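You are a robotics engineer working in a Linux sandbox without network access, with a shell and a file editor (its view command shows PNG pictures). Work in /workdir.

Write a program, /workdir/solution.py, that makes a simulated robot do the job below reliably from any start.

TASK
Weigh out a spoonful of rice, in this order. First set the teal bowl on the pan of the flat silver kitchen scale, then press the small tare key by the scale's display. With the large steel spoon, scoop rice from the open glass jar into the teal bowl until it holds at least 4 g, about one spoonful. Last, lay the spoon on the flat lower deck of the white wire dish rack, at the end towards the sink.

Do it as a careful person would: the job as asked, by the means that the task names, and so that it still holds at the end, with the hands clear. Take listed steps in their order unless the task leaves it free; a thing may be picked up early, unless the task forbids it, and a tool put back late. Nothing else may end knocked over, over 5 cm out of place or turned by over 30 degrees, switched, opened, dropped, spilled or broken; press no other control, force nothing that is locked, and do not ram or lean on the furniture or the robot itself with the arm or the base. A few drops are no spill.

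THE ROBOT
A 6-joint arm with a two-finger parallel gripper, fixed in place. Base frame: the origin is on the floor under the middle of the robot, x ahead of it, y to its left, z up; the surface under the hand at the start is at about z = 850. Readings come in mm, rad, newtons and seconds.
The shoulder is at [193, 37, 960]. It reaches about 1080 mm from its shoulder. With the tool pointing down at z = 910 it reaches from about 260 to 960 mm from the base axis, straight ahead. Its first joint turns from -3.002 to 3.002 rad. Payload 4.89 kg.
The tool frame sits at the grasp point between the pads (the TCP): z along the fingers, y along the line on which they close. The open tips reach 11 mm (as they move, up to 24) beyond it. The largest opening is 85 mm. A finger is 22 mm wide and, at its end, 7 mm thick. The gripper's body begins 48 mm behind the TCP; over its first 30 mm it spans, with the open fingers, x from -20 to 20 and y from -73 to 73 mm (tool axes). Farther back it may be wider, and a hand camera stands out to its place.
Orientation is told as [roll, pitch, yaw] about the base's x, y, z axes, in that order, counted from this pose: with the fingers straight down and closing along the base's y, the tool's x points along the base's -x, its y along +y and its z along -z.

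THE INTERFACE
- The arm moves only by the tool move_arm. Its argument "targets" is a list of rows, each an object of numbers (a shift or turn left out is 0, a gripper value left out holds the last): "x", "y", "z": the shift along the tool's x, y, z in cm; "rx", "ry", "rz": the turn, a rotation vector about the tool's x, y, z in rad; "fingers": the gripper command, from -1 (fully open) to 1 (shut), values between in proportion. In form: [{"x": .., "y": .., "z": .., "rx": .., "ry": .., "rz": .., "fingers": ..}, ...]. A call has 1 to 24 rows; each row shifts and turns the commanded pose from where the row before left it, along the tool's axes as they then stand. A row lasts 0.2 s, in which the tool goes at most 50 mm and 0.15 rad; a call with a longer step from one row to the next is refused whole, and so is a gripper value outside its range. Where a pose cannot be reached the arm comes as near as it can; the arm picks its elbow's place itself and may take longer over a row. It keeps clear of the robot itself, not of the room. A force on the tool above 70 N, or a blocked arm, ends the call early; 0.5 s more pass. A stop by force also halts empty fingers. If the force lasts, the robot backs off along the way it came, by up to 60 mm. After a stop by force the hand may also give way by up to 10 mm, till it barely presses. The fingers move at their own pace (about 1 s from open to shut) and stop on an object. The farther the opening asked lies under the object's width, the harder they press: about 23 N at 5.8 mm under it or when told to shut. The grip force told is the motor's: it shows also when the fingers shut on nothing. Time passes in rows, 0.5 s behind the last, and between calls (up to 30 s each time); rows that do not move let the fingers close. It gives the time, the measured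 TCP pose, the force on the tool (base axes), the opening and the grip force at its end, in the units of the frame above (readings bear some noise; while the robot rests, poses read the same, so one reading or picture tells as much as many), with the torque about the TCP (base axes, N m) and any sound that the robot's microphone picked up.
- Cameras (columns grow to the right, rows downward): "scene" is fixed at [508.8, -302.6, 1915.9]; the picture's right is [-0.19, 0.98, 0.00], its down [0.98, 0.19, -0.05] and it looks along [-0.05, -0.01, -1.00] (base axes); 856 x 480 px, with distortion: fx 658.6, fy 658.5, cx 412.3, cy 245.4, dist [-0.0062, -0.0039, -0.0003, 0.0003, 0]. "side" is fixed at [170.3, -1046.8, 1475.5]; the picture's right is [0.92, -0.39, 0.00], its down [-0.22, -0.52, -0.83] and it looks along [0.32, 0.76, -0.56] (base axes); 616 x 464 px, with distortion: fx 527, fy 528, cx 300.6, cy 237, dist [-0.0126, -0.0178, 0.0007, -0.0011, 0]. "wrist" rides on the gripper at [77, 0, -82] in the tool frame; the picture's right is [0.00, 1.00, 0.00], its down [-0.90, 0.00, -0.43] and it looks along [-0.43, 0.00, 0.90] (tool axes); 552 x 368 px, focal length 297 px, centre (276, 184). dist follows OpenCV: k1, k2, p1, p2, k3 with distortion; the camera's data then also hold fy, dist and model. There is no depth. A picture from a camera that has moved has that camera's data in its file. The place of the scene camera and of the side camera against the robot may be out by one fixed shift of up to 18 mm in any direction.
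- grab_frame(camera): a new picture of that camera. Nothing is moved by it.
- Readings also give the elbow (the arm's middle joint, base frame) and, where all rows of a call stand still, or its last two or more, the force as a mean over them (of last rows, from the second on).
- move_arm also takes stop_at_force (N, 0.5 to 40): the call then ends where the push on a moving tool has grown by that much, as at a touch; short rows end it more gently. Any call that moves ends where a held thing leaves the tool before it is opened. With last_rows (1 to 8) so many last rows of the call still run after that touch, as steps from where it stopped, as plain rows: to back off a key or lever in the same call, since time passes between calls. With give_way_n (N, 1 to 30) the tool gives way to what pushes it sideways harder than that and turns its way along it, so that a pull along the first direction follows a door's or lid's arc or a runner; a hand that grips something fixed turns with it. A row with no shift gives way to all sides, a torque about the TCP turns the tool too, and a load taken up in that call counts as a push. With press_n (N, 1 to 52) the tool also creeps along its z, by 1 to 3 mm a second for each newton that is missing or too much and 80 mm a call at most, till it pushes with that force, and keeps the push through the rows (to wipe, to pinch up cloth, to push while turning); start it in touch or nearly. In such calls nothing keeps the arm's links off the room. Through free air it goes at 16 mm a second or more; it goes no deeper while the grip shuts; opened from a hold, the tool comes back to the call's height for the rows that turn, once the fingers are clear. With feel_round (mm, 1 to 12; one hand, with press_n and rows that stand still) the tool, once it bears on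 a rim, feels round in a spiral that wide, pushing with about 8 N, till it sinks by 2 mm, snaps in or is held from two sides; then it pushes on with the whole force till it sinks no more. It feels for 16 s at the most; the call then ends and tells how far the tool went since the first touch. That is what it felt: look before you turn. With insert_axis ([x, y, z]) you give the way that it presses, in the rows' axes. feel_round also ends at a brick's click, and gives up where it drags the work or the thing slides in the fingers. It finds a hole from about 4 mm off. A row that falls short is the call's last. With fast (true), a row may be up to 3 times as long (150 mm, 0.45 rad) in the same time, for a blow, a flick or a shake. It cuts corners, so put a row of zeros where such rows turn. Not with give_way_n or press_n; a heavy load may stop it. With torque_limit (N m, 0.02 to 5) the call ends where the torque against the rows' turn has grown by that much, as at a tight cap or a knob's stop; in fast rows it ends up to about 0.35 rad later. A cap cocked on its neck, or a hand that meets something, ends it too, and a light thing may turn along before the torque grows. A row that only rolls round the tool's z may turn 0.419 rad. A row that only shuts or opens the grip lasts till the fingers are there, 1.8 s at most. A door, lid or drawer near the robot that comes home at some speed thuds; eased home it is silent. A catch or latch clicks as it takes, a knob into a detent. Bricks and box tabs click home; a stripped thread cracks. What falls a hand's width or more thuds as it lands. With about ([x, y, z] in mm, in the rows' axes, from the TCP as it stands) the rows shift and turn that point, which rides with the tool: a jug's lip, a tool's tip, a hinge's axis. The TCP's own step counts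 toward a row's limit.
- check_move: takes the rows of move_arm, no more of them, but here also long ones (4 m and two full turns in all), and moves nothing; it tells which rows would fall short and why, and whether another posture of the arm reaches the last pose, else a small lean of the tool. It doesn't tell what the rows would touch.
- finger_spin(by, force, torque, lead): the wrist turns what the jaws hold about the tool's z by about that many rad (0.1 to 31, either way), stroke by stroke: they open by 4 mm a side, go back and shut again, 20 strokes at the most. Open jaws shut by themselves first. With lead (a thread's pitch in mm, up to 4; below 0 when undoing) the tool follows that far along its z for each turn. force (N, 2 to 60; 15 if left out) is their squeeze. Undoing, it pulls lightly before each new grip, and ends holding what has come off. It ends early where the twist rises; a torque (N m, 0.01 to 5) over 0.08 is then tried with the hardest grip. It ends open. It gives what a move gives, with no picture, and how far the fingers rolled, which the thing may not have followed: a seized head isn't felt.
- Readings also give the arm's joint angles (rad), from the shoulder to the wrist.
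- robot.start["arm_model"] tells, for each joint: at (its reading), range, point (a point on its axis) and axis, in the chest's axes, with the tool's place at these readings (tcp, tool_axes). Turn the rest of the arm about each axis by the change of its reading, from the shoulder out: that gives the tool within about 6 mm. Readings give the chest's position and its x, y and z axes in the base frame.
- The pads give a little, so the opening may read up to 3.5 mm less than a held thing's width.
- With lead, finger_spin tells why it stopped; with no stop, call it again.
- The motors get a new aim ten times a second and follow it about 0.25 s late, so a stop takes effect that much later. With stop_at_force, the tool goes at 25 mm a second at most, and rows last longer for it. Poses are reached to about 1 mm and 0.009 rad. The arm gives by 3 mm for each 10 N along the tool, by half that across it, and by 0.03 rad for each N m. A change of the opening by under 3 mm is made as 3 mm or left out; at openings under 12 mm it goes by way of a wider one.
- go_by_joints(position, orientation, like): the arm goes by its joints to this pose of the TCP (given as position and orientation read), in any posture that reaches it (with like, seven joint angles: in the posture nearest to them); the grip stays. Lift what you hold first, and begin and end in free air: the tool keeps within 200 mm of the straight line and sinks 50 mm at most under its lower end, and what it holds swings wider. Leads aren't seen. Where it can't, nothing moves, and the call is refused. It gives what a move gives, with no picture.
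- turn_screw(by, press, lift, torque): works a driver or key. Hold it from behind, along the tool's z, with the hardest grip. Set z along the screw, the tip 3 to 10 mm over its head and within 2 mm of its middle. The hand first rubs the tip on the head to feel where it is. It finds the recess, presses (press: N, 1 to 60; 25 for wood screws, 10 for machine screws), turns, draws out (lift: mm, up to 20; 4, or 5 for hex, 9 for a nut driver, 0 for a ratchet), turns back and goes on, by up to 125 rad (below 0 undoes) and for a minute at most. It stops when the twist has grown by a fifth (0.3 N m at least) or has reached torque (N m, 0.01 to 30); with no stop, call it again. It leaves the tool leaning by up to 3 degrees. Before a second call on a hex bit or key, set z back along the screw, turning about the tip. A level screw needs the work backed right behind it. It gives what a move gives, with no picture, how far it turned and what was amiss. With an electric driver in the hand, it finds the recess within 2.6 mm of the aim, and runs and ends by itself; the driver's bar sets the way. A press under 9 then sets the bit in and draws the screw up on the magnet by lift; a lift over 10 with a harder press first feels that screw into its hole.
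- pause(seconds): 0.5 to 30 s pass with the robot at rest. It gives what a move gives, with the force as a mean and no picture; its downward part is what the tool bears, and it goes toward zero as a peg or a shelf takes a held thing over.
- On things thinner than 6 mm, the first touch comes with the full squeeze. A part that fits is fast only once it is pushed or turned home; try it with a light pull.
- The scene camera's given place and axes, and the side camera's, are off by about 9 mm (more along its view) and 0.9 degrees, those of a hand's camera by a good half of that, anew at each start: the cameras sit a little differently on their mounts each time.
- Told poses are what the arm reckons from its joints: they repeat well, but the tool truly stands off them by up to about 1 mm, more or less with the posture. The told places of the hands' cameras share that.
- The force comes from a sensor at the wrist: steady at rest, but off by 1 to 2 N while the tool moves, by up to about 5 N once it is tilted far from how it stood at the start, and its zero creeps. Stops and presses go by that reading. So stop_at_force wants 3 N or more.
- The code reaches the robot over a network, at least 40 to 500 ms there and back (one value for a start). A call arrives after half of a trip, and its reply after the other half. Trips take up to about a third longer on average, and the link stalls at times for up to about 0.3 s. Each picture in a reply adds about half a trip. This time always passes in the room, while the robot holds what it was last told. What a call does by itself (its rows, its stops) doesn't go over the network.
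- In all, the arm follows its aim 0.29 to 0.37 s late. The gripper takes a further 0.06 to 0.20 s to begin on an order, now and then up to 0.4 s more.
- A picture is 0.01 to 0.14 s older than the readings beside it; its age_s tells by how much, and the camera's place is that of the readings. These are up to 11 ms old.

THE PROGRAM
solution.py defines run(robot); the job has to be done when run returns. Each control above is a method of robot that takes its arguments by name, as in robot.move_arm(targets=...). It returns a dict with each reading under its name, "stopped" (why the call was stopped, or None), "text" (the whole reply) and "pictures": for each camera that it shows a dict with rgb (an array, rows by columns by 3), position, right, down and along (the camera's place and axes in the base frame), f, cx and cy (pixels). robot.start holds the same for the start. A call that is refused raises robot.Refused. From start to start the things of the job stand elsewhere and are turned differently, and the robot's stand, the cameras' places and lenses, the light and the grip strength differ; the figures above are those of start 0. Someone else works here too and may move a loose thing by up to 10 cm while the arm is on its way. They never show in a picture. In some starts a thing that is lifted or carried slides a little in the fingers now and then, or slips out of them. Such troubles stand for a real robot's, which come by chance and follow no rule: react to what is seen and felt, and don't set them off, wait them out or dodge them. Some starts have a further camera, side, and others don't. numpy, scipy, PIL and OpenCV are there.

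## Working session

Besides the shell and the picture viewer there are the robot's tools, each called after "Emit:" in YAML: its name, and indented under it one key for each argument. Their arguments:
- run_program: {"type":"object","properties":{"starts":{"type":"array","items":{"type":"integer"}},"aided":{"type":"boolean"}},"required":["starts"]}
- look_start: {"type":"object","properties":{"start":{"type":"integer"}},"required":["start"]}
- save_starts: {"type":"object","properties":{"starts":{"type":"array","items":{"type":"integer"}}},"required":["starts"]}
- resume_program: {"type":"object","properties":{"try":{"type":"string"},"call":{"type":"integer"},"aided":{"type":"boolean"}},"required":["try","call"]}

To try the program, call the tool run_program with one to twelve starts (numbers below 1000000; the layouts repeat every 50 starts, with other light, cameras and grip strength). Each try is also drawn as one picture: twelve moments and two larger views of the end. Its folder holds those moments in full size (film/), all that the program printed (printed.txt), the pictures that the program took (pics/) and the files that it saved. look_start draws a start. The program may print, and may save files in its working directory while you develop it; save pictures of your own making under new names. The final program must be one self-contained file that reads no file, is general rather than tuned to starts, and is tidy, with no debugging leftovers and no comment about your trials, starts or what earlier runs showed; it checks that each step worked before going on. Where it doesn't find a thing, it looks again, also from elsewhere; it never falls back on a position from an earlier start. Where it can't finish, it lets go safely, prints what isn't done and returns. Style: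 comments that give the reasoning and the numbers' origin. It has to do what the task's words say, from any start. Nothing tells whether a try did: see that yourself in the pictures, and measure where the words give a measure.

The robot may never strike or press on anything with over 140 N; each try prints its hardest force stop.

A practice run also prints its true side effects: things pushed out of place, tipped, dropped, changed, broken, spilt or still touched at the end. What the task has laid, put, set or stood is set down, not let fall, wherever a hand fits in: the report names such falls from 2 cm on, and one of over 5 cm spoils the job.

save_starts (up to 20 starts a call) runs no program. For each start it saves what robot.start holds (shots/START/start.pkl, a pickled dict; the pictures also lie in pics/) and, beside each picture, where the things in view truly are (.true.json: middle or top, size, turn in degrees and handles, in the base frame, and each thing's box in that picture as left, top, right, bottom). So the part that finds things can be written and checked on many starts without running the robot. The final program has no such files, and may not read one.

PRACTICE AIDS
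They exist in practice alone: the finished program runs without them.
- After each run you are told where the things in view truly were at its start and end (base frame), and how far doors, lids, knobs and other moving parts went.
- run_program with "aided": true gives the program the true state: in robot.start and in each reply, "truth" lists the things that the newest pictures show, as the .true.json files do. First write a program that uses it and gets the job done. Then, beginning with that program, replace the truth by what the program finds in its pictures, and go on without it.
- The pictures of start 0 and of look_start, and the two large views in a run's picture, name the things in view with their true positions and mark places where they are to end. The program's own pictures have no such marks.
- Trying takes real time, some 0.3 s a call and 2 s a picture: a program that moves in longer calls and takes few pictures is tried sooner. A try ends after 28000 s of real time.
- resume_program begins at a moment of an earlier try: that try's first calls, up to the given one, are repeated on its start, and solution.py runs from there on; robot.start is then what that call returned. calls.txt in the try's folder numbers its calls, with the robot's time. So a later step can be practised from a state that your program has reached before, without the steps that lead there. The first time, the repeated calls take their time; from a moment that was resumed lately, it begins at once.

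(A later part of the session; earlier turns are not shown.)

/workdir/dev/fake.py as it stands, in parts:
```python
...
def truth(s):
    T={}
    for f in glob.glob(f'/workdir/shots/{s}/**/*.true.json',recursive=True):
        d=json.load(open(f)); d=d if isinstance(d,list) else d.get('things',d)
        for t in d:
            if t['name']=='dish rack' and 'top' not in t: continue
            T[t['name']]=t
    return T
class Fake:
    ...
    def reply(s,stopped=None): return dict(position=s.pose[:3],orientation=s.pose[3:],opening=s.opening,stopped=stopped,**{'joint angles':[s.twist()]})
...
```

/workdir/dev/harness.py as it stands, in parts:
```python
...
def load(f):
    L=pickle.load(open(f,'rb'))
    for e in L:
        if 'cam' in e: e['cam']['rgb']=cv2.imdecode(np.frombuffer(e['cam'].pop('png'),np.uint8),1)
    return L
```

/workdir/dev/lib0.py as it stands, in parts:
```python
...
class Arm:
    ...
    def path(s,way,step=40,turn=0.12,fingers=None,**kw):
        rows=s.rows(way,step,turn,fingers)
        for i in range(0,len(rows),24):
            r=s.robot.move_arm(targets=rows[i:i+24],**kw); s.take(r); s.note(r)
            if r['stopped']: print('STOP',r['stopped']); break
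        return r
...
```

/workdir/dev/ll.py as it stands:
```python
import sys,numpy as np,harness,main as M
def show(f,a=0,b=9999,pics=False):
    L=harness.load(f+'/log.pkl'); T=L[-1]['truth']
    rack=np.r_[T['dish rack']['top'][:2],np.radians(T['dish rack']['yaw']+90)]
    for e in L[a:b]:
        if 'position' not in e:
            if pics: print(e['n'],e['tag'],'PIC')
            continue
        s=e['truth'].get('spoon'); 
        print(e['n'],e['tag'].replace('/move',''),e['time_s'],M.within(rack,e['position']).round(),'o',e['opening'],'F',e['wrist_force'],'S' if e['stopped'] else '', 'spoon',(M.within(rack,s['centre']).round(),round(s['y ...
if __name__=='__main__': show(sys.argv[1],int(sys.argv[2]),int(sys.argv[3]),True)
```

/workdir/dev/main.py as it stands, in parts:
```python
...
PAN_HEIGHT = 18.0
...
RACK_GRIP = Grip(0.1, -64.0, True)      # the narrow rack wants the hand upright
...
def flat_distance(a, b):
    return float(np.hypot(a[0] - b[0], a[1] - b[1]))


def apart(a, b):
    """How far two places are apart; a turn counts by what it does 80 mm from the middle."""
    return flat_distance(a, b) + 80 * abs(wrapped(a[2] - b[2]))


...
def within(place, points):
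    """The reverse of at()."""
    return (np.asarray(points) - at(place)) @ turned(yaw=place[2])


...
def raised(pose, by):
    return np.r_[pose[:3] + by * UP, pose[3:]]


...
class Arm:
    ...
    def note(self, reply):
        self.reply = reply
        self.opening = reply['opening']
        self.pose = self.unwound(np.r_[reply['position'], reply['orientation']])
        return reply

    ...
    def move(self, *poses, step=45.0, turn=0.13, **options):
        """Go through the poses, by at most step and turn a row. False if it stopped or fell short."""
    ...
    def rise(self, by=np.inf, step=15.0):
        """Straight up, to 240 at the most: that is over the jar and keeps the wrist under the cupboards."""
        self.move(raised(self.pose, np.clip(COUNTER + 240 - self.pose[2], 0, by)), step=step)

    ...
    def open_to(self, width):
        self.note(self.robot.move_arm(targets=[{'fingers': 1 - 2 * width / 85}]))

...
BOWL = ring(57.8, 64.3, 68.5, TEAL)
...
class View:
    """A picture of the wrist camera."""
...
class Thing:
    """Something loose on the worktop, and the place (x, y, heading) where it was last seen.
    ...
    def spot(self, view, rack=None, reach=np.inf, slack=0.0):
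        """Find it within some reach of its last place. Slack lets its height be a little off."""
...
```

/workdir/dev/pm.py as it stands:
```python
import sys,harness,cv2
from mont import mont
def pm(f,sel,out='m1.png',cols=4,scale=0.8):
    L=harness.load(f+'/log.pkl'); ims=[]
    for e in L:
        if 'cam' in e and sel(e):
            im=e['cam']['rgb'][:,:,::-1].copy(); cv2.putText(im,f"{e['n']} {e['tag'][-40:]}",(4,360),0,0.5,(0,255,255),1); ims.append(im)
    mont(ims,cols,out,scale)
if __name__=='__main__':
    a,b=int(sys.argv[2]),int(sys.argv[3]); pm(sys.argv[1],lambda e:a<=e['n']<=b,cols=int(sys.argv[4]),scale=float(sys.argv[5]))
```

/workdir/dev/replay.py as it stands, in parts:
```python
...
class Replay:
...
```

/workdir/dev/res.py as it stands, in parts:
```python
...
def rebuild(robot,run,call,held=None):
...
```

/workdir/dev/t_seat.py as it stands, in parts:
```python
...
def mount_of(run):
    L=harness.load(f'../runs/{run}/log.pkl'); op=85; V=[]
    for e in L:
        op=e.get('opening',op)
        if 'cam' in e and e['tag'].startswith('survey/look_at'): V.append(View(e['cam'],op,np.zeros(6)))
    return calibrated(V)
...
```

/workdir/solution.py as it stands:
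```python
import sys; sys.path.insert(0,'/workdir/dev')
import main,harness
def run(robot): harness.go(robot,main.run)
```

```bash
cd /workdir/dev; python3 ll.py ../runs/034_start54 14 40 | sed 's/spoon (.*//' | cut -c1-150; python3 ll.py ../runs/034_start58 194 240 | grep -v "PIC\|take_spoon" | sed 's/array//g; s/<genexpr>.//' | cut -c1-170; python3 pm.py ../runs/034_start54 16 32 3 0.8; python3 - <<'E'
import harness,numpy as np,main as M
L=harness.load('../runs/034_start54/log.pkl'); T=L[-1]['truth']
rack=np.r_[T['dish rack']['top'][:2],np.radians(T['dish rack']['yaw']+90)]
print(M.within(rack,T['bowl']['centre']),T['bowl'])
E
```

```text
14 survey/look_at/travel 22.7 [-315.   40.  275.] o 85.1 F [-0.2, 0.3, -1.3]  
15 survey/look_at/look PIC
16 survey/look_at/travel 25.1 [-243.  -64.  330.] o 85.1 F [0.3, -0.1, -0.3]  
17 survey/look_at/look PIC
18 survey/look_at/travel 26.9 [-241.   57.  331.] o 85.1 F [0.3, -0.3, 0.3]  
19 survey/look_at/look PIC
20 set_bowl/search/travel 32.2 [-321.  201.  276.] o 85.1 F [0.7, 0.7, -1.9]  
21 set_bowl/search/look PIC
22 set_bowl/take_bowl/open_to 34.1 [-321.  201.  276.] o 42.3 F [0.6, 0.7, -1.9]  
23 set_bowl/take_bowl/close_in/travel 36.0 [-367.  217.  120.] o 42.3 F [0.4, -0.5, -0.9]  
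24 set_bowl/take_bowl/close_in/look PIC
25 set_bowl/take_bowl/close_in/travel 37.9 [-327.  262.  120.] o 42.3 F [-0.2, -0.6, -1.2]  
26 set_bowl/take_bowl/close_in/look PIC
27 set_bowl/take_bowl/close_in/travel 39.5 [-319.  269.  120.] o 42.3 F [0.4, -0.5, -1.4]  
28 set_bowl/take_bowl/close_in/look PIC
29 set_bowl/take_bowl 40.6 [-320.  275.   96.] o 42.3 F [0.4, -0.6, -1.1]  
30 set_bowl/take_bowl/touch 43.3 [-319.  289.   53.] o 42.3 F [0.8, -0.3, -0.7]  
31 set_bowl/take_bowl/unmoved/look PIC
32 set_bowl/take_bowl 45.3 [-319.  265.  130.] o 42.3 F [0.5, -0.6, -1.3]  
33 set_bowl/search/travel 47.2 [-272.  352.  275.] o 42.3 F [0.1, 0.9, -1.8]  
34 set_bowl/search/look PIC
35 set_bowl/take_bowl/open_to 48.4 [-272.  352.  274.] o 42.3 F [0.1, 0.9, -1.7]  
36 set_bowl/take_bowl/close_in/travel 50.5 [-321.  268.  121.] o 42.3 F [0.6, -0.3, -0.8]  
37 set_bowl/take_bowl/close_in/look PIC
38 set_bowl/take_bowl 51.6 [-319.  276.   96.] o 42.3 F [0.4, -0.2, -0.7]  
39 set_bowl/take_bowl/touch 54.1 [-319.  290.   52.] o 42.3 F [0.4, 0.2, -1.0]  
196 rack_spoon/hold_spoon/lift_spoon/travel 389.7 [-409.  228.   46.] o 0.0 F [-0.7, -0.1, -0.3] S spoon (([-362.,  202.,    3.]), -29, 0)
198 rack_spoon/hold_spoon/search/travel 395.9 [-373.  234.  275.] o 0.0 F [-1.1, 0.0, -1.4]  spoon (([-362.,  202.,    3.]), -29, 0)
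209 rack_spoon/hold_spoon/lay_on_edge/slide_spoon 416.9 [-455.  252.   29.] o 12.0 F [-0.9, -0.9, -0.3]  spoon (([-424.,  235.,    5.]), -29, 1)
210 rack_spoon/hold_spoon/lay_on_edge/slide_spoon 418.0 [-455.  253.   27.] o 12.0 F [-0.7, -0.8, -0.6]  spoon (([-424.,  235.,    4.]), -29, 0)
211 rack_spoon/hold_spoon/lay_on_edge/slide_spoon/release_spoon/open_to 419.4 [-455.  253.   27.] o 24.0 F [-1.0, -0.6, -0.2]  spoon (([-424.,  235.,    3.]), -29, 0)
212 rack_spoon/hold_spoon/lay_on_edge/slide_spoon/release_spoon/rise 421.0 [-455.  253.   88.] o 24.0 F [-0.6, -0.5, 0.0]  spoon (([-424.,  235.,    3.]), -29, 0)
223 rack_spoon/hold_spoon/lift_spoon/travel 438.0 [-410.  228.   46.] o 12.0 F [-1.5, -0.1, -0.6]  spoon (([-353.,  195.,   32.]), -29, 1)
224 rack_spoon/hold_spoon/lift_spoon/travel 440.4 [-410.  228.  207.] o 12.0 F [-0.8, -1.0, -1.8]  spoon (([-353.,  197.,  193.]), -28, 1)
226 rack_spoon/travel 444.9 [-35.  56. 236.] o 12.0 F [-1.4, -1.8, -0.3]  spoon (([ -2.,   1., 216.]), -63, 25)
228 rack_spoon/lay_spoon/travel 446.6 [-35.  56. 236.] o 12.0 F [-1.5, -1.8, -0.4]  spoon (([ -3.,   1., 216.]), -63, 25)
229 rack_spoon/lay_spoon 452.2 [-35.  56. 117.] o 12.0 F [-1.3, -0.9, -0.1]  spoon (([-2.,  1., 97.]), -63, 25)
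230 rack_spoon/lay_spoon 454.5 [-35.  56.  83.] o 12.0 F [-0.9, -1.3, 1.9]  spoon (([-2.,  1., 66.]), -63, 23)
231 rack_spoon/lay_spoon/release_spoon/open_to 455.9 [-35.  56.  82.] o 23.7 F [-1.5, -1.5, 0.1]  spoon (([17., 14., 56.]), -57, 178)
232 rack_spoon/lay_spoon/release_spoon/rise 457.5 [-35.  56. 143.] o 23.7 F [-1.0, -1.2, -0.5]  spoon (([  5., -21.,  55.]), -73, 178)
234 rack_spoon/rise 459.7 [-36.  56. 240.] o 23.7 F [-1.1, -1.5, -0.6]  spoon (([-16., -52.,  56.]), -89, 174)
[-320.3113133   351.01376408   30.        ] {'name': 'bowl', 'centre': [660.0, -132.0, 880.0], 'size': [136.0, 133.0, 59.0], 'yaw': -118.0, 'tilt': 0, 'foot_top_z': [850.0, 909.0]}
```

View /workdir/dev/m1.png

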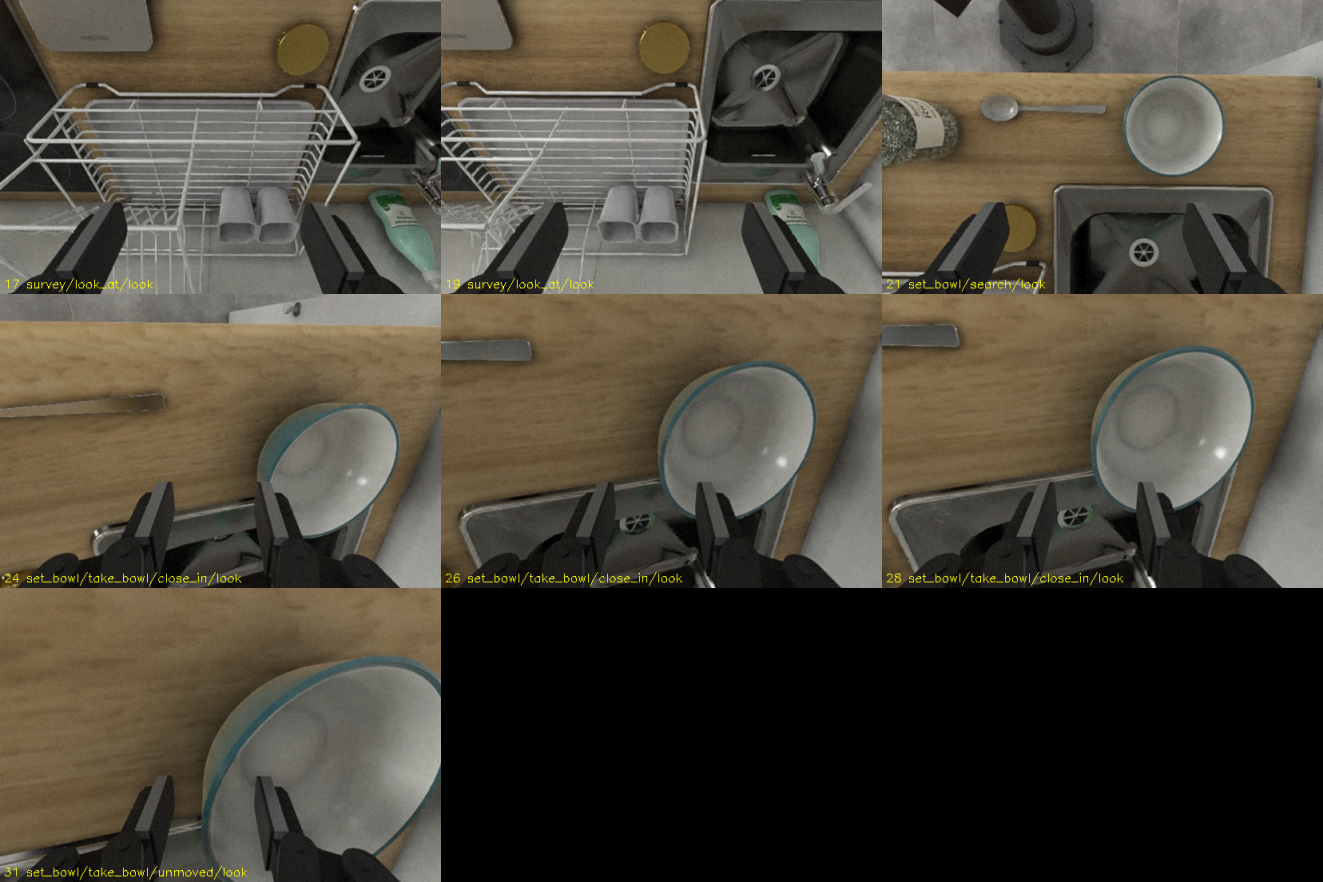

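```bash
cd /workdir/dev; cat > t_unm.py <<'E'
import sys,glob,harness,numpy as np,main as M,t_seat
from main import *
F=M.fit; last=[]
def fit2(*a,**k):
    r=F(*a,**k); last.append(r); return r
M.fit=fit2
for f in sorted(glob.glob('../runs/034_*')+glob.glob('../runs/027_*')):
    run=f[8:]; m=t_seat.mount_of(run); L=harness.load(f+'/log.pkl'); T=L[-1]['truth']; op=85; o=[]
    rack=np.r_[T['dish rack']['top'][:2],np.radians(T['dish rack']['yaw']+90)]
    for e in L:
        op=e.get('opening',op)
        if 'cam' in e and 'take_bowl' in e['tag'] and len(o)<4:
            b=Thing('b',BOWL,0.25,heights=(0.0,PAN_HEIGHT)); p=np.r_[e['truth']['bowl']['centre'][:2],0]; b.place=p
            b.spot(View(e['cam'],op,m),rack,120); r=last[-1]
            o.append('%s %.1f h%.0f s%.2f'%(e['tag'].split('/')[-2][:3],flat_distance(r[0],p),r[0][3],r[1]))
    print(run,*o,sep=' | ')
E
python3 t_unm.py
```

```text
027_start15 | clo 0.5 h0 s0.60 | unm 0.6 h0 s0.44
027_start16 | clo 0.5 h0 s0.57 | unm 0.3 h0 s0.32 | clo 0.3 h0 s0.58 | unm 0.4 h0 s0.49
027_start17 | clo 0.9 h0 s0.59 | unm 0.7 h0 s0.35
027_start18 | clo 0.8 h0 s0.58 | unm 1.4 h0 s0.41
027_start19 | clo 0.6 h0 s0.57 | unm 0.6 h0 s0.36
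027_start51 | clo 0.2 h0 s0.56 | unm 0.4 h0 s0.49
027_start53 | clo 0.6 h0 s0.58 | unm 1.0 h0 s0.26
027_start55 | clo 0.6 h0 s0.61 | unm 1.1 h0 s0.42
027_start56 | clo 0.9 h0 s0.57 | unm 1.0 h0 s0.45
027_start60 | clo 0.1 h0 s0.59 | unm 0.1 h0 s0.42
027_start62 | clo 0.6 h0 s0.62 | unm 0.6 h0 s0.53
027_start63 | clo 2.0 h0 s0.52 | unm 2.8 h0 s0.28
034_start16 | clo 0.8 h0 s0.58 | unm 0.4 h0 s0.49
034_start19 | clo 0.1 h0 s0.55 | unm 0.7 h0 s0.37
034_start54 | clo 1.8 h0 s0.40 | clo 1.3 h0 s0.47 | clo 1.1 h0 s0.50 | unm 0.6 h0 s0.22
034_start58 | clo 0.7 h0 s0.60 | unm 0.7 h0 s0.30
034_start59 | clo 0.9 h0 s0.52 | unm 1.2 h0 s0.35
034_start60 | clo 0.3 h0 s0.59 | unm 0.2 h0 s0.40
034_start61 | clo 1.8 h0 s0.52 | unm 1.4 h0 s0.31
034_start65 | clo 0.5 h0 s0.57 | unm 0.4 h0 s0.49
034_start66 | clo 0.5 h0 s0.58 | unm 0.5 h0 s0.46
034_start67 | clo 0.9 h0 s0.60 | unm 1.3 h0 s0.41
034_start68 | clo 0.3 h0 s0.60 | unm 0.5 h0 s0.44
034_start69 | clo 0.5 h0 s0.62 | unm 1.1 h0 s0.49
```

```bash
cd /workdir/dev; cat > t_rel.py <<'E'
import sys,glob,pickle,numpy as np
from main import *
for f in sorted(sum((glob.glob('../runs/'+a) for a in sys.argv[1:]),[])):
    L=pickle.load(open(f+'/log.pkl','rb')); T=L[-1]['truth']
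    if 'dish rack' not in T: continue
    rack=np.r_[T['dish rack']['top'][:2],np.radians(T['dish rack']['yaw']+90)]
    for i,e in enumerate(L):
        if e['tag'].endswith('rack_spoon/lay_spoon/release_spoon/open_to'):
            print(f[8:],'Fz %.1f'%(L[i-1]['wrist_force'][2]-L[i-2]['wrist_force'][2]),*['%3d %3d %3d %4d %3d'%(*within(rack,x['truth']['spoon']['centre']).round(),x['truth']['spoon']['yaw']-np.degrees(rack[2]),x['truth']['spoon']['tilt']) for x in (L[i-1],L[i],L[i+1],L[-1])],sep=' |')
E
python3 t_rel.py '02[4-7]_*' '03[2-4]_*'
```

```text
024_start0 |Fz 1.6 | -9  -1  63  -55  12 | -8   0  55  -55   0 | -8   0  55  -55   0 | -8   0  55  -55   0
024_start1 |Fz 2.5 |-10  -2  63  -53  11 | -9   0  55  -54   0 | -9   0  55  -54   0 | -9   0  55  -54   0
024_start10 |Fz 3.3 |-13   0  64  -54  13 |-10   2  55  -55   0 |-10   2  55  -55   0 |-10   2  55  -55   0
024_start11 |Fz 1.1 | -9   0  63  -54  10 | -8   2  55  -55   0 | -8   2  55  -55   0 | -8   2  55  -55   0
024_start12 |Fz -0.4 |-11  -2  69  -53  13 |-10   1  55  -54   0 | -9   1  55  -54   0 | -9   1  55  -54   0
024_start13 |Fz 0.7 |-10  -4  64  -54  13 | -8  -1  55  -56   0 | -8  -1  55  -56   0 | -8  -1  55  -56   0
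024_start14 |Fz -0.1 | -8   1  71  -54  13 | -8   4  55  -54   0 | -7   3  55  -54   0 | -7   3  55  -54   0
024_start2 |Fz 3.5 | -7  -1  64  -54  11 | -6   1  55  -55   0 | -6   1  55  -55   0 | -6   1  55  -55   0
024_start3 |Fz 0.4 |-11   1  65  -55  13 |-10   4  55  -56   0 |-10   4  55  -56   0 |-10   4  55  -56   0
024_start5 |Fz -0.6 |-11   1  69  -55  13 |-10   4  55  -55   0 | -8   3  55  -55   0 | -8   3  55  -55   0
024_start6 |Fz 2.2 | -9  -1  63  -54  12 | -8   0  55  -55   0 | -8   0  55  -55   0 | -8   0  55  -55   0
024_start7 |Fz -0.8 |-10   3  70  -54  13 | -9   5  55  -55   0 | -7   6  55  -55   0 | -7   6  55  -55   0Traceback (most recent call last):
  File "/workdir/dev/t_rel.py", line 4, in <module>
    L=pickle.load(open(f+'/log.pkl','rb')); T=L[-1]['truth']
                  ~~~~^^^^^^^^^^^^^^^^^^^
FileNotFoundError: [Errno 2] No such file or directory: '../runs/025_start5/log.pkl'
```

```bash
cd /workdir/dev; python3 t_rel.py '02[67]_*' '03[2-4]_*'; cat replay.py
```

```text
026_start2 |Fz 3.5 | -5   3  68  -64  25 | -2   5  55  -65   0 | -2   5  55  -65   0 | -2   5  55  -65   0
026_start50 |Fz 2.7 | -1   2  66  -64  24 |  0   4  55  -65   1 |  0   4  55  -65   0 |  0   4  55  -65   0
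026_start57 |Fz 2.8 | -4   1  67  -63  25 | -1   4  55  -64   1 | -1   4  55  -64   0 | -1   4  55  -64   0
026_start62 |Fz 3.4 | -2   3  67  -62  24 |  2   6  56  -63   6 |  0   6  55  -63   0 |  0   6  55  -63   0
026_start64 |Fz 2.7 | -4   0  67  -63  25 | -1   3  55  -64   5 | -2   2  55  -64   0 | -2   2  55  -64   0
027_start15 |Fz 3.1 | -3   1  67  -63  25 | -1   3  56  -65  10 |  0   4  55  -65   0 |  0   4  55  -65   0
027_start17 |Fz 3.2 | -4   3  67  -63  25 | -1   6  56  -64   6 | -1   6  55  -64   0 | -1   6  55  -64   0
027_start18 |Fz -1.6 |-74  93 128  140 133 |-49  69  74  145 164 |-51  59  54  158 179 |-51  59  54  158 179
027_start19 |Fz -0.6 |-80  99 135  141 125 |-52  70  77  145 167 |-54  56  54  160 179 |-54  56  54  160 179
027_start51 |Fz 1.6 | -2   1  66  -62  23 |  1   4  55  -63   2 |  1   4  55  -63   0 |  1   4  55  -63   0
027_start53 |Fz 3.1 | -3   2  67  -64  24 |  0   4  55  -65   1 |  0   4  55  -65   0 |  0   4  55  -65   0
027_start55 |Fz 1.9 | -2   1  67  -63  24 | -1   3  57  -64  19 |  0   4  55  -64   0 |  0   4  55  -64   0
027_start56 |Fz 2.7 | -2   4  67  -63  24 | -1   6  57  -64  17 |  1   7  55  -64   0 |  1   7  55  -64   0
027_start62 |Fz 2.9 | -2   2  68  -61  25 |  1   6  55  -61   1 |  1   6  55  -61   0 |  1   6  55  -61   0
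027_start63 |Fz 1.9 | -2   3  67  -63  25 |  1   6  55  -64   0 |  1   6  55  -64   0 |  1   6  55  -64   0
032_start18 |Fz 3.5 | -1   4  66  -63  23 |  2   6  55  -64   0 |  2   6  55  -64   0 |  2   6  55  -64   0
033_start19 |Fz 3.5 |  1   5  65  -63  22 |  5   8  55  -64   0 |  5   8  55  -64   0 |  5   8  55  -64   0
034_start16 |Fz 1.9 | -1   1  68  -62  25 |  2   6  55  -63   2 |  2   6  55  -63   0 |  2   6  55  -63   0
034_start19 |Fz 3.6 |  0   3  68  -62  23 |  9   5  59  -61  31 |  7   3  55  -61   3 |  7   3  55  -61   0
034_start58 |Fz 2.0 | -2   1  66  -62  23 | 17  14  56  -56 178 |  5 -21  55  -73 178 |-16 -52  56  -89 174
034_start59 |Fz 1.8 | -2   3  67  -63  24 |  0   5  56  -65  10 |  0   5  55  -65   0 |  0   5  55  -65   0
034_start60 |Fz 2.7 | -2   4  66  -62  22 |  0   6  56  -64   5 |  1   6  55  -64   0 |  1   6  55  -64   0
034_start61 |Fz 3.6 |  0   4  68  -62  25 |  1   6  55  -64   3 |  1   6  55  -64   0 |  1   6  55  -64   0
034_start65 |Fz 2.4 | -2   4  68  -63  25 |  2   8  55  -64   1 |  2   8  55  -64   0 |  2   8  55  -64   0
034_start66 |Fz 3.3 | -2   1  67  -62  25 | -3   4  56  -65   9 | -3   4  55  -65   0 | -3   4  55  -65   0
034_start67 |Fz 2.3 | -1   4  67  -64  24 |  2   7  55  -65   0 |  2   7  55  -65   0 |  2   7  55  -65   0
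034_start68 |Fz 2.8 | -2   4  67  -63  24 |  2   7  55  -64   0 |  2   7  55  -64   0 |  2   7  55  -64   0
034_start69 |Fz 2.4 | -4   4  67  -63  24 | -1   9  56  -62   7 | -2   8  55  -62   0 | -2   8  55  -62   0
"""Replays a logged run through a program (same code => same calls), for its inner state."""
import harness,sys,numpy as np,pickle,importlib
class Replay:
    class Refused(Exception): pass
    def __init__(s,run,start=None):
        s.L=harness.load(f'/workdir/runs/{run}/log.pkl'); s.k=0
        s.start=pickle.load(open(f'/workdir/shots/{int(run.split("start")[1])%50}/start.pkl','rb')); s.start.update({k:s.L[0][k] for k in('position','orientation','opening','chest position')})
    def __getattr__(s,name):
        def f(**kw):
            s.k+=1; e=s.L[s.k]; assert e['name']==name,(s.k,name,e['name'])
            return dict(e,pictures={'wrist':e.get('cam')})
        return f
if __name__=='__main__':
    M=importlib.import_module(sys.argv[2]); R=Replay(sys.argv[1]); fh=M.find_in_hand; np.set_printoptions(precision=3,suppress=True)
    def f(v,g):
        r=fh(v,g); print(R.k,np.array(r[0]),round(r[1],2),flush=True); return r
    M.find_in_hand=f; cb=M.calibrated
    def c(v): m=cb(v); print('mount',m); return m
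    M.calibrated=c; M.run(R)
```

```bash
cd /workdir/dev; cat > audit.py <<'E'
"""Replays logs and records every vision score, for the margins."""
import sys,glob,importlib,pickle,io,contextlib,inspect,numpy as np,cv2
from replay import Replay
M=importlib.import_module(sys.argv[2]); out=[]; F=M.fit; R=None
def fit(views,parts,*a,**k):
    r=F(views,parts,*a,**k); fr=inspect.stack(0)[1]; e=R.L[R.k]; d=dict(run=run,n=R.k,tag=e['tag'],fn=fr.function,mean=r[1],weak=r[2],found=r[0])
    if fr.function=='spot':
        t=fr.frame.f_locals['self']; d['fn']=t.name; d['unmoved']=t.place is not None and M.apart(r[0],t.place)<5
        T=e['truth'].get({'scale':'kitchen scale pan','teal bowl':'bowl','jar':'rice jar'}.get(t.name,t.name))
        d['err']=M.flat_distance(r[0],T.get('centre') or T['top']) if T else np.nan; d['least']=t.least_score
    if fr.function=='find_in_hand' and len(parts[0])==15: d['fn']='neck'
    out.append(d); return r
M.fit=fit; mt=cv2.matchTemplate; rd=M.read_display
def read(v,s):
    S=[]
    def m(*a): r=mt(*a); S.append(r.max()); return r
    cv2.matchTemplate=m; g=rd(v,s); cv2.matchTemplate=mt
    out.append(dict(run=run,n=R.k,tag=R.L[R.k]['tag'],fn='digits',g=g,S=np.reshape(S,(-1,10)))); return g
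M.read_display=read
for f in sorted(glob.glob(f'../runs/{sys.argv[1]}_*')):
    run=f[8:]; R=Replay(run)
    try:
        with contextlib.redirect_stdout(io.StringIO()): M.run(R)
    except (AssertionError,IndexError) as x: print(run,'diverged',x)
pickle.dump(out,open(f'audit_{sys.argv[1]}.pkl','wb'))
E
cat > audit2.py <<'E'
import sys,pickle,collections,numpy as np
D=sum((pickle.load(open(f'audit_{a}.pkl','rb')) for a in sys.argv[1:]),[]); G=collections.defaultdict(list)
for d in D:
    t=[x for x in d['tag'].split('/') if x not in('look','look_at','fill_bowl','rack_spoon','<genexpr>')]
    G[d['fn'],'/'.join(t[-2:])].append(d)
for (fn,t),L in sorted(G.items()):
    if fn=='digits':
        ok=[np.sort(d['S'][-len(str(d['g'])):],axis=1) for d in L if d['g'] is not None]
        rej=[max(d['S'][:3].max(1).min(),d['S'][3:5].max(1).min()) for d in L if len(d['S'])==6]
        print(fn,t,len(L),'unread',len(L)-len(ok),'best>=%.2f gap>=%.2f'%(min(s[:,-1].min() for s in ok),min((s[:,-1]-s[:,-2]).min() for s in ok)),'wrong count<=%.2f'%max(rej)); continue
    if 'err' in L[0]:
        sc=lambda d:d['mean'] if d['unmoved'] else d['weak']
        hit=[d for d in L if d['err']<8]; bad=[d for d in L if d['err']>=8]
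        print(fn,t,'| same',sum(d['unmoved'] for d in hit),np.round(sorted(float(sc(d)) for d in hit if d['unmoved'])[:3],2),'new',sum(not d['unmoved'] for d in hit),np.round(sorted(float(sc(d)) for d in hit if not d['unmoved'])[:3],2),'err<%.1f'%max([d['err'] for d in hit]+[0]),'| wrong',len(bad),[(round(float(sc(d)),2),int(d['err'])) for d in sorted(bad,key=sc)[-2:]])
    else: print(fn,t,len(L),'mean',np.round(sorted(float(d['mean']) for d in L)[:3],2),'weak',np.round(sorted(float(d['weak']) for d in L)[:3],2))
E
nohup python3 audit.py 034 main_034 > audit.log 2>&1 &
cat > exp_rel.py <<'E'
import sys; sys.path.insert(0,'/workdir/dev')
import harness,res
from main import *
def go(robot):
    J=res.rebuild(robot,'034_start58',230,RACK_GRIP); arm=J.arm
    def say(w): s=robot.truth['spoon']; print(w,within(J.rack,s['centre']).round(),round(s['yaw']-np.degrees(J.rack[2])),s['tilt'],arm.reply['wrist_force'][2],arm.opening,end=' | ')
    if UPBY: arm.move(raised(arm.pose,UPBY)); say('up')
    arm.open_to(OPEN); say('open'); arm.rise(60); say('rise')
    for k in range(WAIT): arm.note(robot.pause(seconds=2)); say('')
UPBY,OPEN,WAIT=0,24,6
def run(robot): harness.go(robot,go)
E
cp exp_rel.py ../solution.py
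```

```text
(no output)
```

Emit:
resume_program:
  try: "034_start58"
  call: 230
  aided: true

```text
start 58: the program ran to its end; ended at 474 s after 8 calls; force stops 0; side effects: none; picture: runs/035_start58/film.png
truly, at the start (base frame, mm): bowl middle [610.0, -155.0, 880.0], turned -178.0 degrees; kitchen scale pan top [170.0, -564.0, 868.0], turned -138.0 degrees; kitchen scale tare button middle [59.0, -524.0, 869.0], slid to -0.0 (shut 0.0, open 2.0); spoon middle [385.0, -279.0, 853.0], turned -133.0 degrees; rice jar middle [289.0, -434.0, 924.0], turned -80.0 degrees; dish rack top [551.0, -618.0, 901.0], turned -138.0 degrees; lid middle [462.0, -425.0, 858.0], turned 132.0 degrees
truly, at the end (base frame, mm): bowl middle [169.0, -565.0, 898.0], turned -177.0 degrees; kitchen scale pan top [170.0, -564.0, 868.0], turned -138.0 degrees; kitchen scale tare button middle [59.0, -524.0, 869.0], slid to -0.0 (shut 0.0, open 2.0); spoon middle [559.0, -618.0, 905.0], turned -109.0 degrees; rice jar middle [289.0, -434.0, 924.0], turned -80.0 degrees; dish rack top [551.0, -618.0, 901.0], turned -138.0 degrees; cutlery cup middle [637.0, -695.0, 948.0], turned -138.0 degrees; dish rack middle [497.0, -707.0, 988.0], turned -138.0 degrees; drip tray middle [497.0, -707.0, 869.0], turned -138.0 degrees; lid middle [462.0, -425.0, 858.0], turned 132.0 degrees; tap spout middle [865.0, -391.0, 902.0], turned to 0.0 degrees (shut -28.0, open 28.0); washing-up liquid middle [946.0, -504.0, 963.0], turned -138.0 degrees; kitchen tap middle [923.0, -395.0, 943.0], turned to -0.0 degrees (shut 0.0, open 28.0); kitchen scale middle [157.0, -551.0, 859.0], turned -138.0 degrees
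truly, parts that move: kitchen scale tare button slides from 0 (shut) to 2 (open) mm: -0 at the start, -0 to 1.6 on the way, -0 at the end; hob power key slides from 0 (shut) to 2 (open) mm: -0 at the start, -0 to -0 on the way, -0 at the end; back ring key slides from 0 (shut) to 2 (open) mm: -0 at the start, -0 to -0 on the way, -0 at the end; tap spout turns from -28 (shut) to 28 (open) degrees: 0 at the start, 0 to 0 on the way, 0 at the end; kitchen tap turns from 0 (shut) to 28 (open) degrees: -0 at the start, -0 to -0 on the way, -0 at the end
open [ 5.  6. 55.] -61 0 0.1 23.7 | rise [ 5.  6. 55.] -61 0 -0.3 23.7 |  [ 5.  6. 55.] -61 0 -0.4 23.7 |  [ 5.  6. 55.] -61 0 0.1 23.7 |  [ 5.  6. 55.] -61 0 -0.2 23.7 |  [ 5.  6. 55.] -61 0 -0.4 23.7 |  [ 5.  6. 55.] -61 0 -0.2 23.7 |  [ 5.  6. 55.] -61 0 -0.1 23.7 | calls 9 pics 0 t 474.3 real 55
```

```bash
cd /workdir/dev; cat audit.log; python3 audit2.py 034
```

```text
<genexpr> hold_spoon/spoon_face_down 4 mean [0.52 0.52 0.67] weak [0.45 0.45 0.65]
digits read_scale 51 unread 0 best>=0.89 gap>=0.14 wrong count<=0.41
digits tare/read_scale 22 unread 0 best>=0.92 gap>=0.13 wrong count<=0.36
find_in_hand hold_spoon/seated 15 mean [0.31 0.32 0.32] weak [0.21 0.23 0.23]
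find_in_hand pour/come_by 63 mean [0.41 0.42 0.42] weak [0.23 0.25 0.26]
find_in_hand scoop/come_by 64 mean [0.42 0.43 0.43] weak [0.36 0.39 0.39]
handle_on_deck  11 mean [0.29 0.31 0.35] weak [0.21 0.28 0.28]
jar hold_spoon/search | same 10 [0.41 0.58 0.58] new 0 [] err<1.5 | wrong 2 [(0.05, 86), (0.06, 105)]
jar scoop/come_by | same 64 [0.52 0.53 0.53] new 0 [] err<2.2 | wrong 0 []
jar survey | same 0 [] new 12 [0.46 0.49 0.52] err<2.1 | wrong 0 []
lid survey | same 0 [] new 11 [0.51 0.51 0.51] err<3.9 | wrong 1 [(0.52, 507)]
neck hold_spoon/seated 11 mean [0.49 0.52 0.52] weak [0.38 0.42 0.43]
neck seated 11 mean [0.35 0.36 0.37] weak [0.15 0.17 0.19]
read_display read_scale 51 mean [0.59 0.59 0.59] weak [0.53 0.53 0.53]
read_display tare/read_scale 22 mean [0.56 0.56 0.56] weak [0.47 0.48 0.49]
scale read_scale | same 51 [0.6 0.6 0.6] new 0 [] err<1.6 | wrong 0 []
scale set_bowl/close_in | same 11 [0.42 0.42 0.43] new 0 [] err<1.3 | wrong 0 []
scale set_bowl/search | same 11 [0.62 0.64 0.64] new 0 [] err<1.3 | wrong 12 [(0.09, 88), (0.13, 64)]
scale survey | same 7 [0.64 0.64 0.64] new 15 [0.   0.   0.48] err<6.4 | wrong 9 [(0.52, 10), (0.57, 8)]
scale tare/close_in | same 11 [0.53 0.54 0.54] new 0 [] err<1.0 | wrong 0 []
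scale tare/read_scale | same 22 [0.59 0.59 0.59] new 0 [] err<1.5 | wrong 0 []
spoon hold_spoon | same 27 [0.5  0.52 0.53] new 2 [0.   0.54] err<2.6 | wrong 11 [(0.05, 119), (0.07, 69)]
spoon hold_spoon/search | same 11 [0.57 0.62 0.63] new 1 [0.63] err<1.8 | wrong 0 []
spoon survey | same 0 [] new 12 [0.52 0.6  0.62] err<1.6 | wrong 0 []
spoon take_spoon/close_in | same 40 [0.52 0.52 0.52] new 0 [] err<2.5 | wrong 0 []
spoon take_spoon/unmoved | same 40 [0.58 0.59 0.59] new 0 [] err<2.5 | wrong 0 []
survey survey 12 mean [0.57 0.59 0.59] weak [0.34 0.38 0.4 ]
teal bowl pour/come_by | same 63 [0.36 0.39 0.4 ] new 0 [] err<1.7 | wrong 0 []
teal bowl set_bowl/search | same 17 [0.5  0.53 0.53] new 12 [0.45 0.47 0.47] err<1.5 | wrong 0 []
teal bowl take_bowl/close_in | same 18 [0.48 0.49 0.49] new 2 [0.34 0.4 ] err<1.8 | wrong 0 []
teal bowl take_bowl/unmoved | same 18 [0.22 0.22 0.22] new 0 [] err<1.4 | wrong 0 []
```

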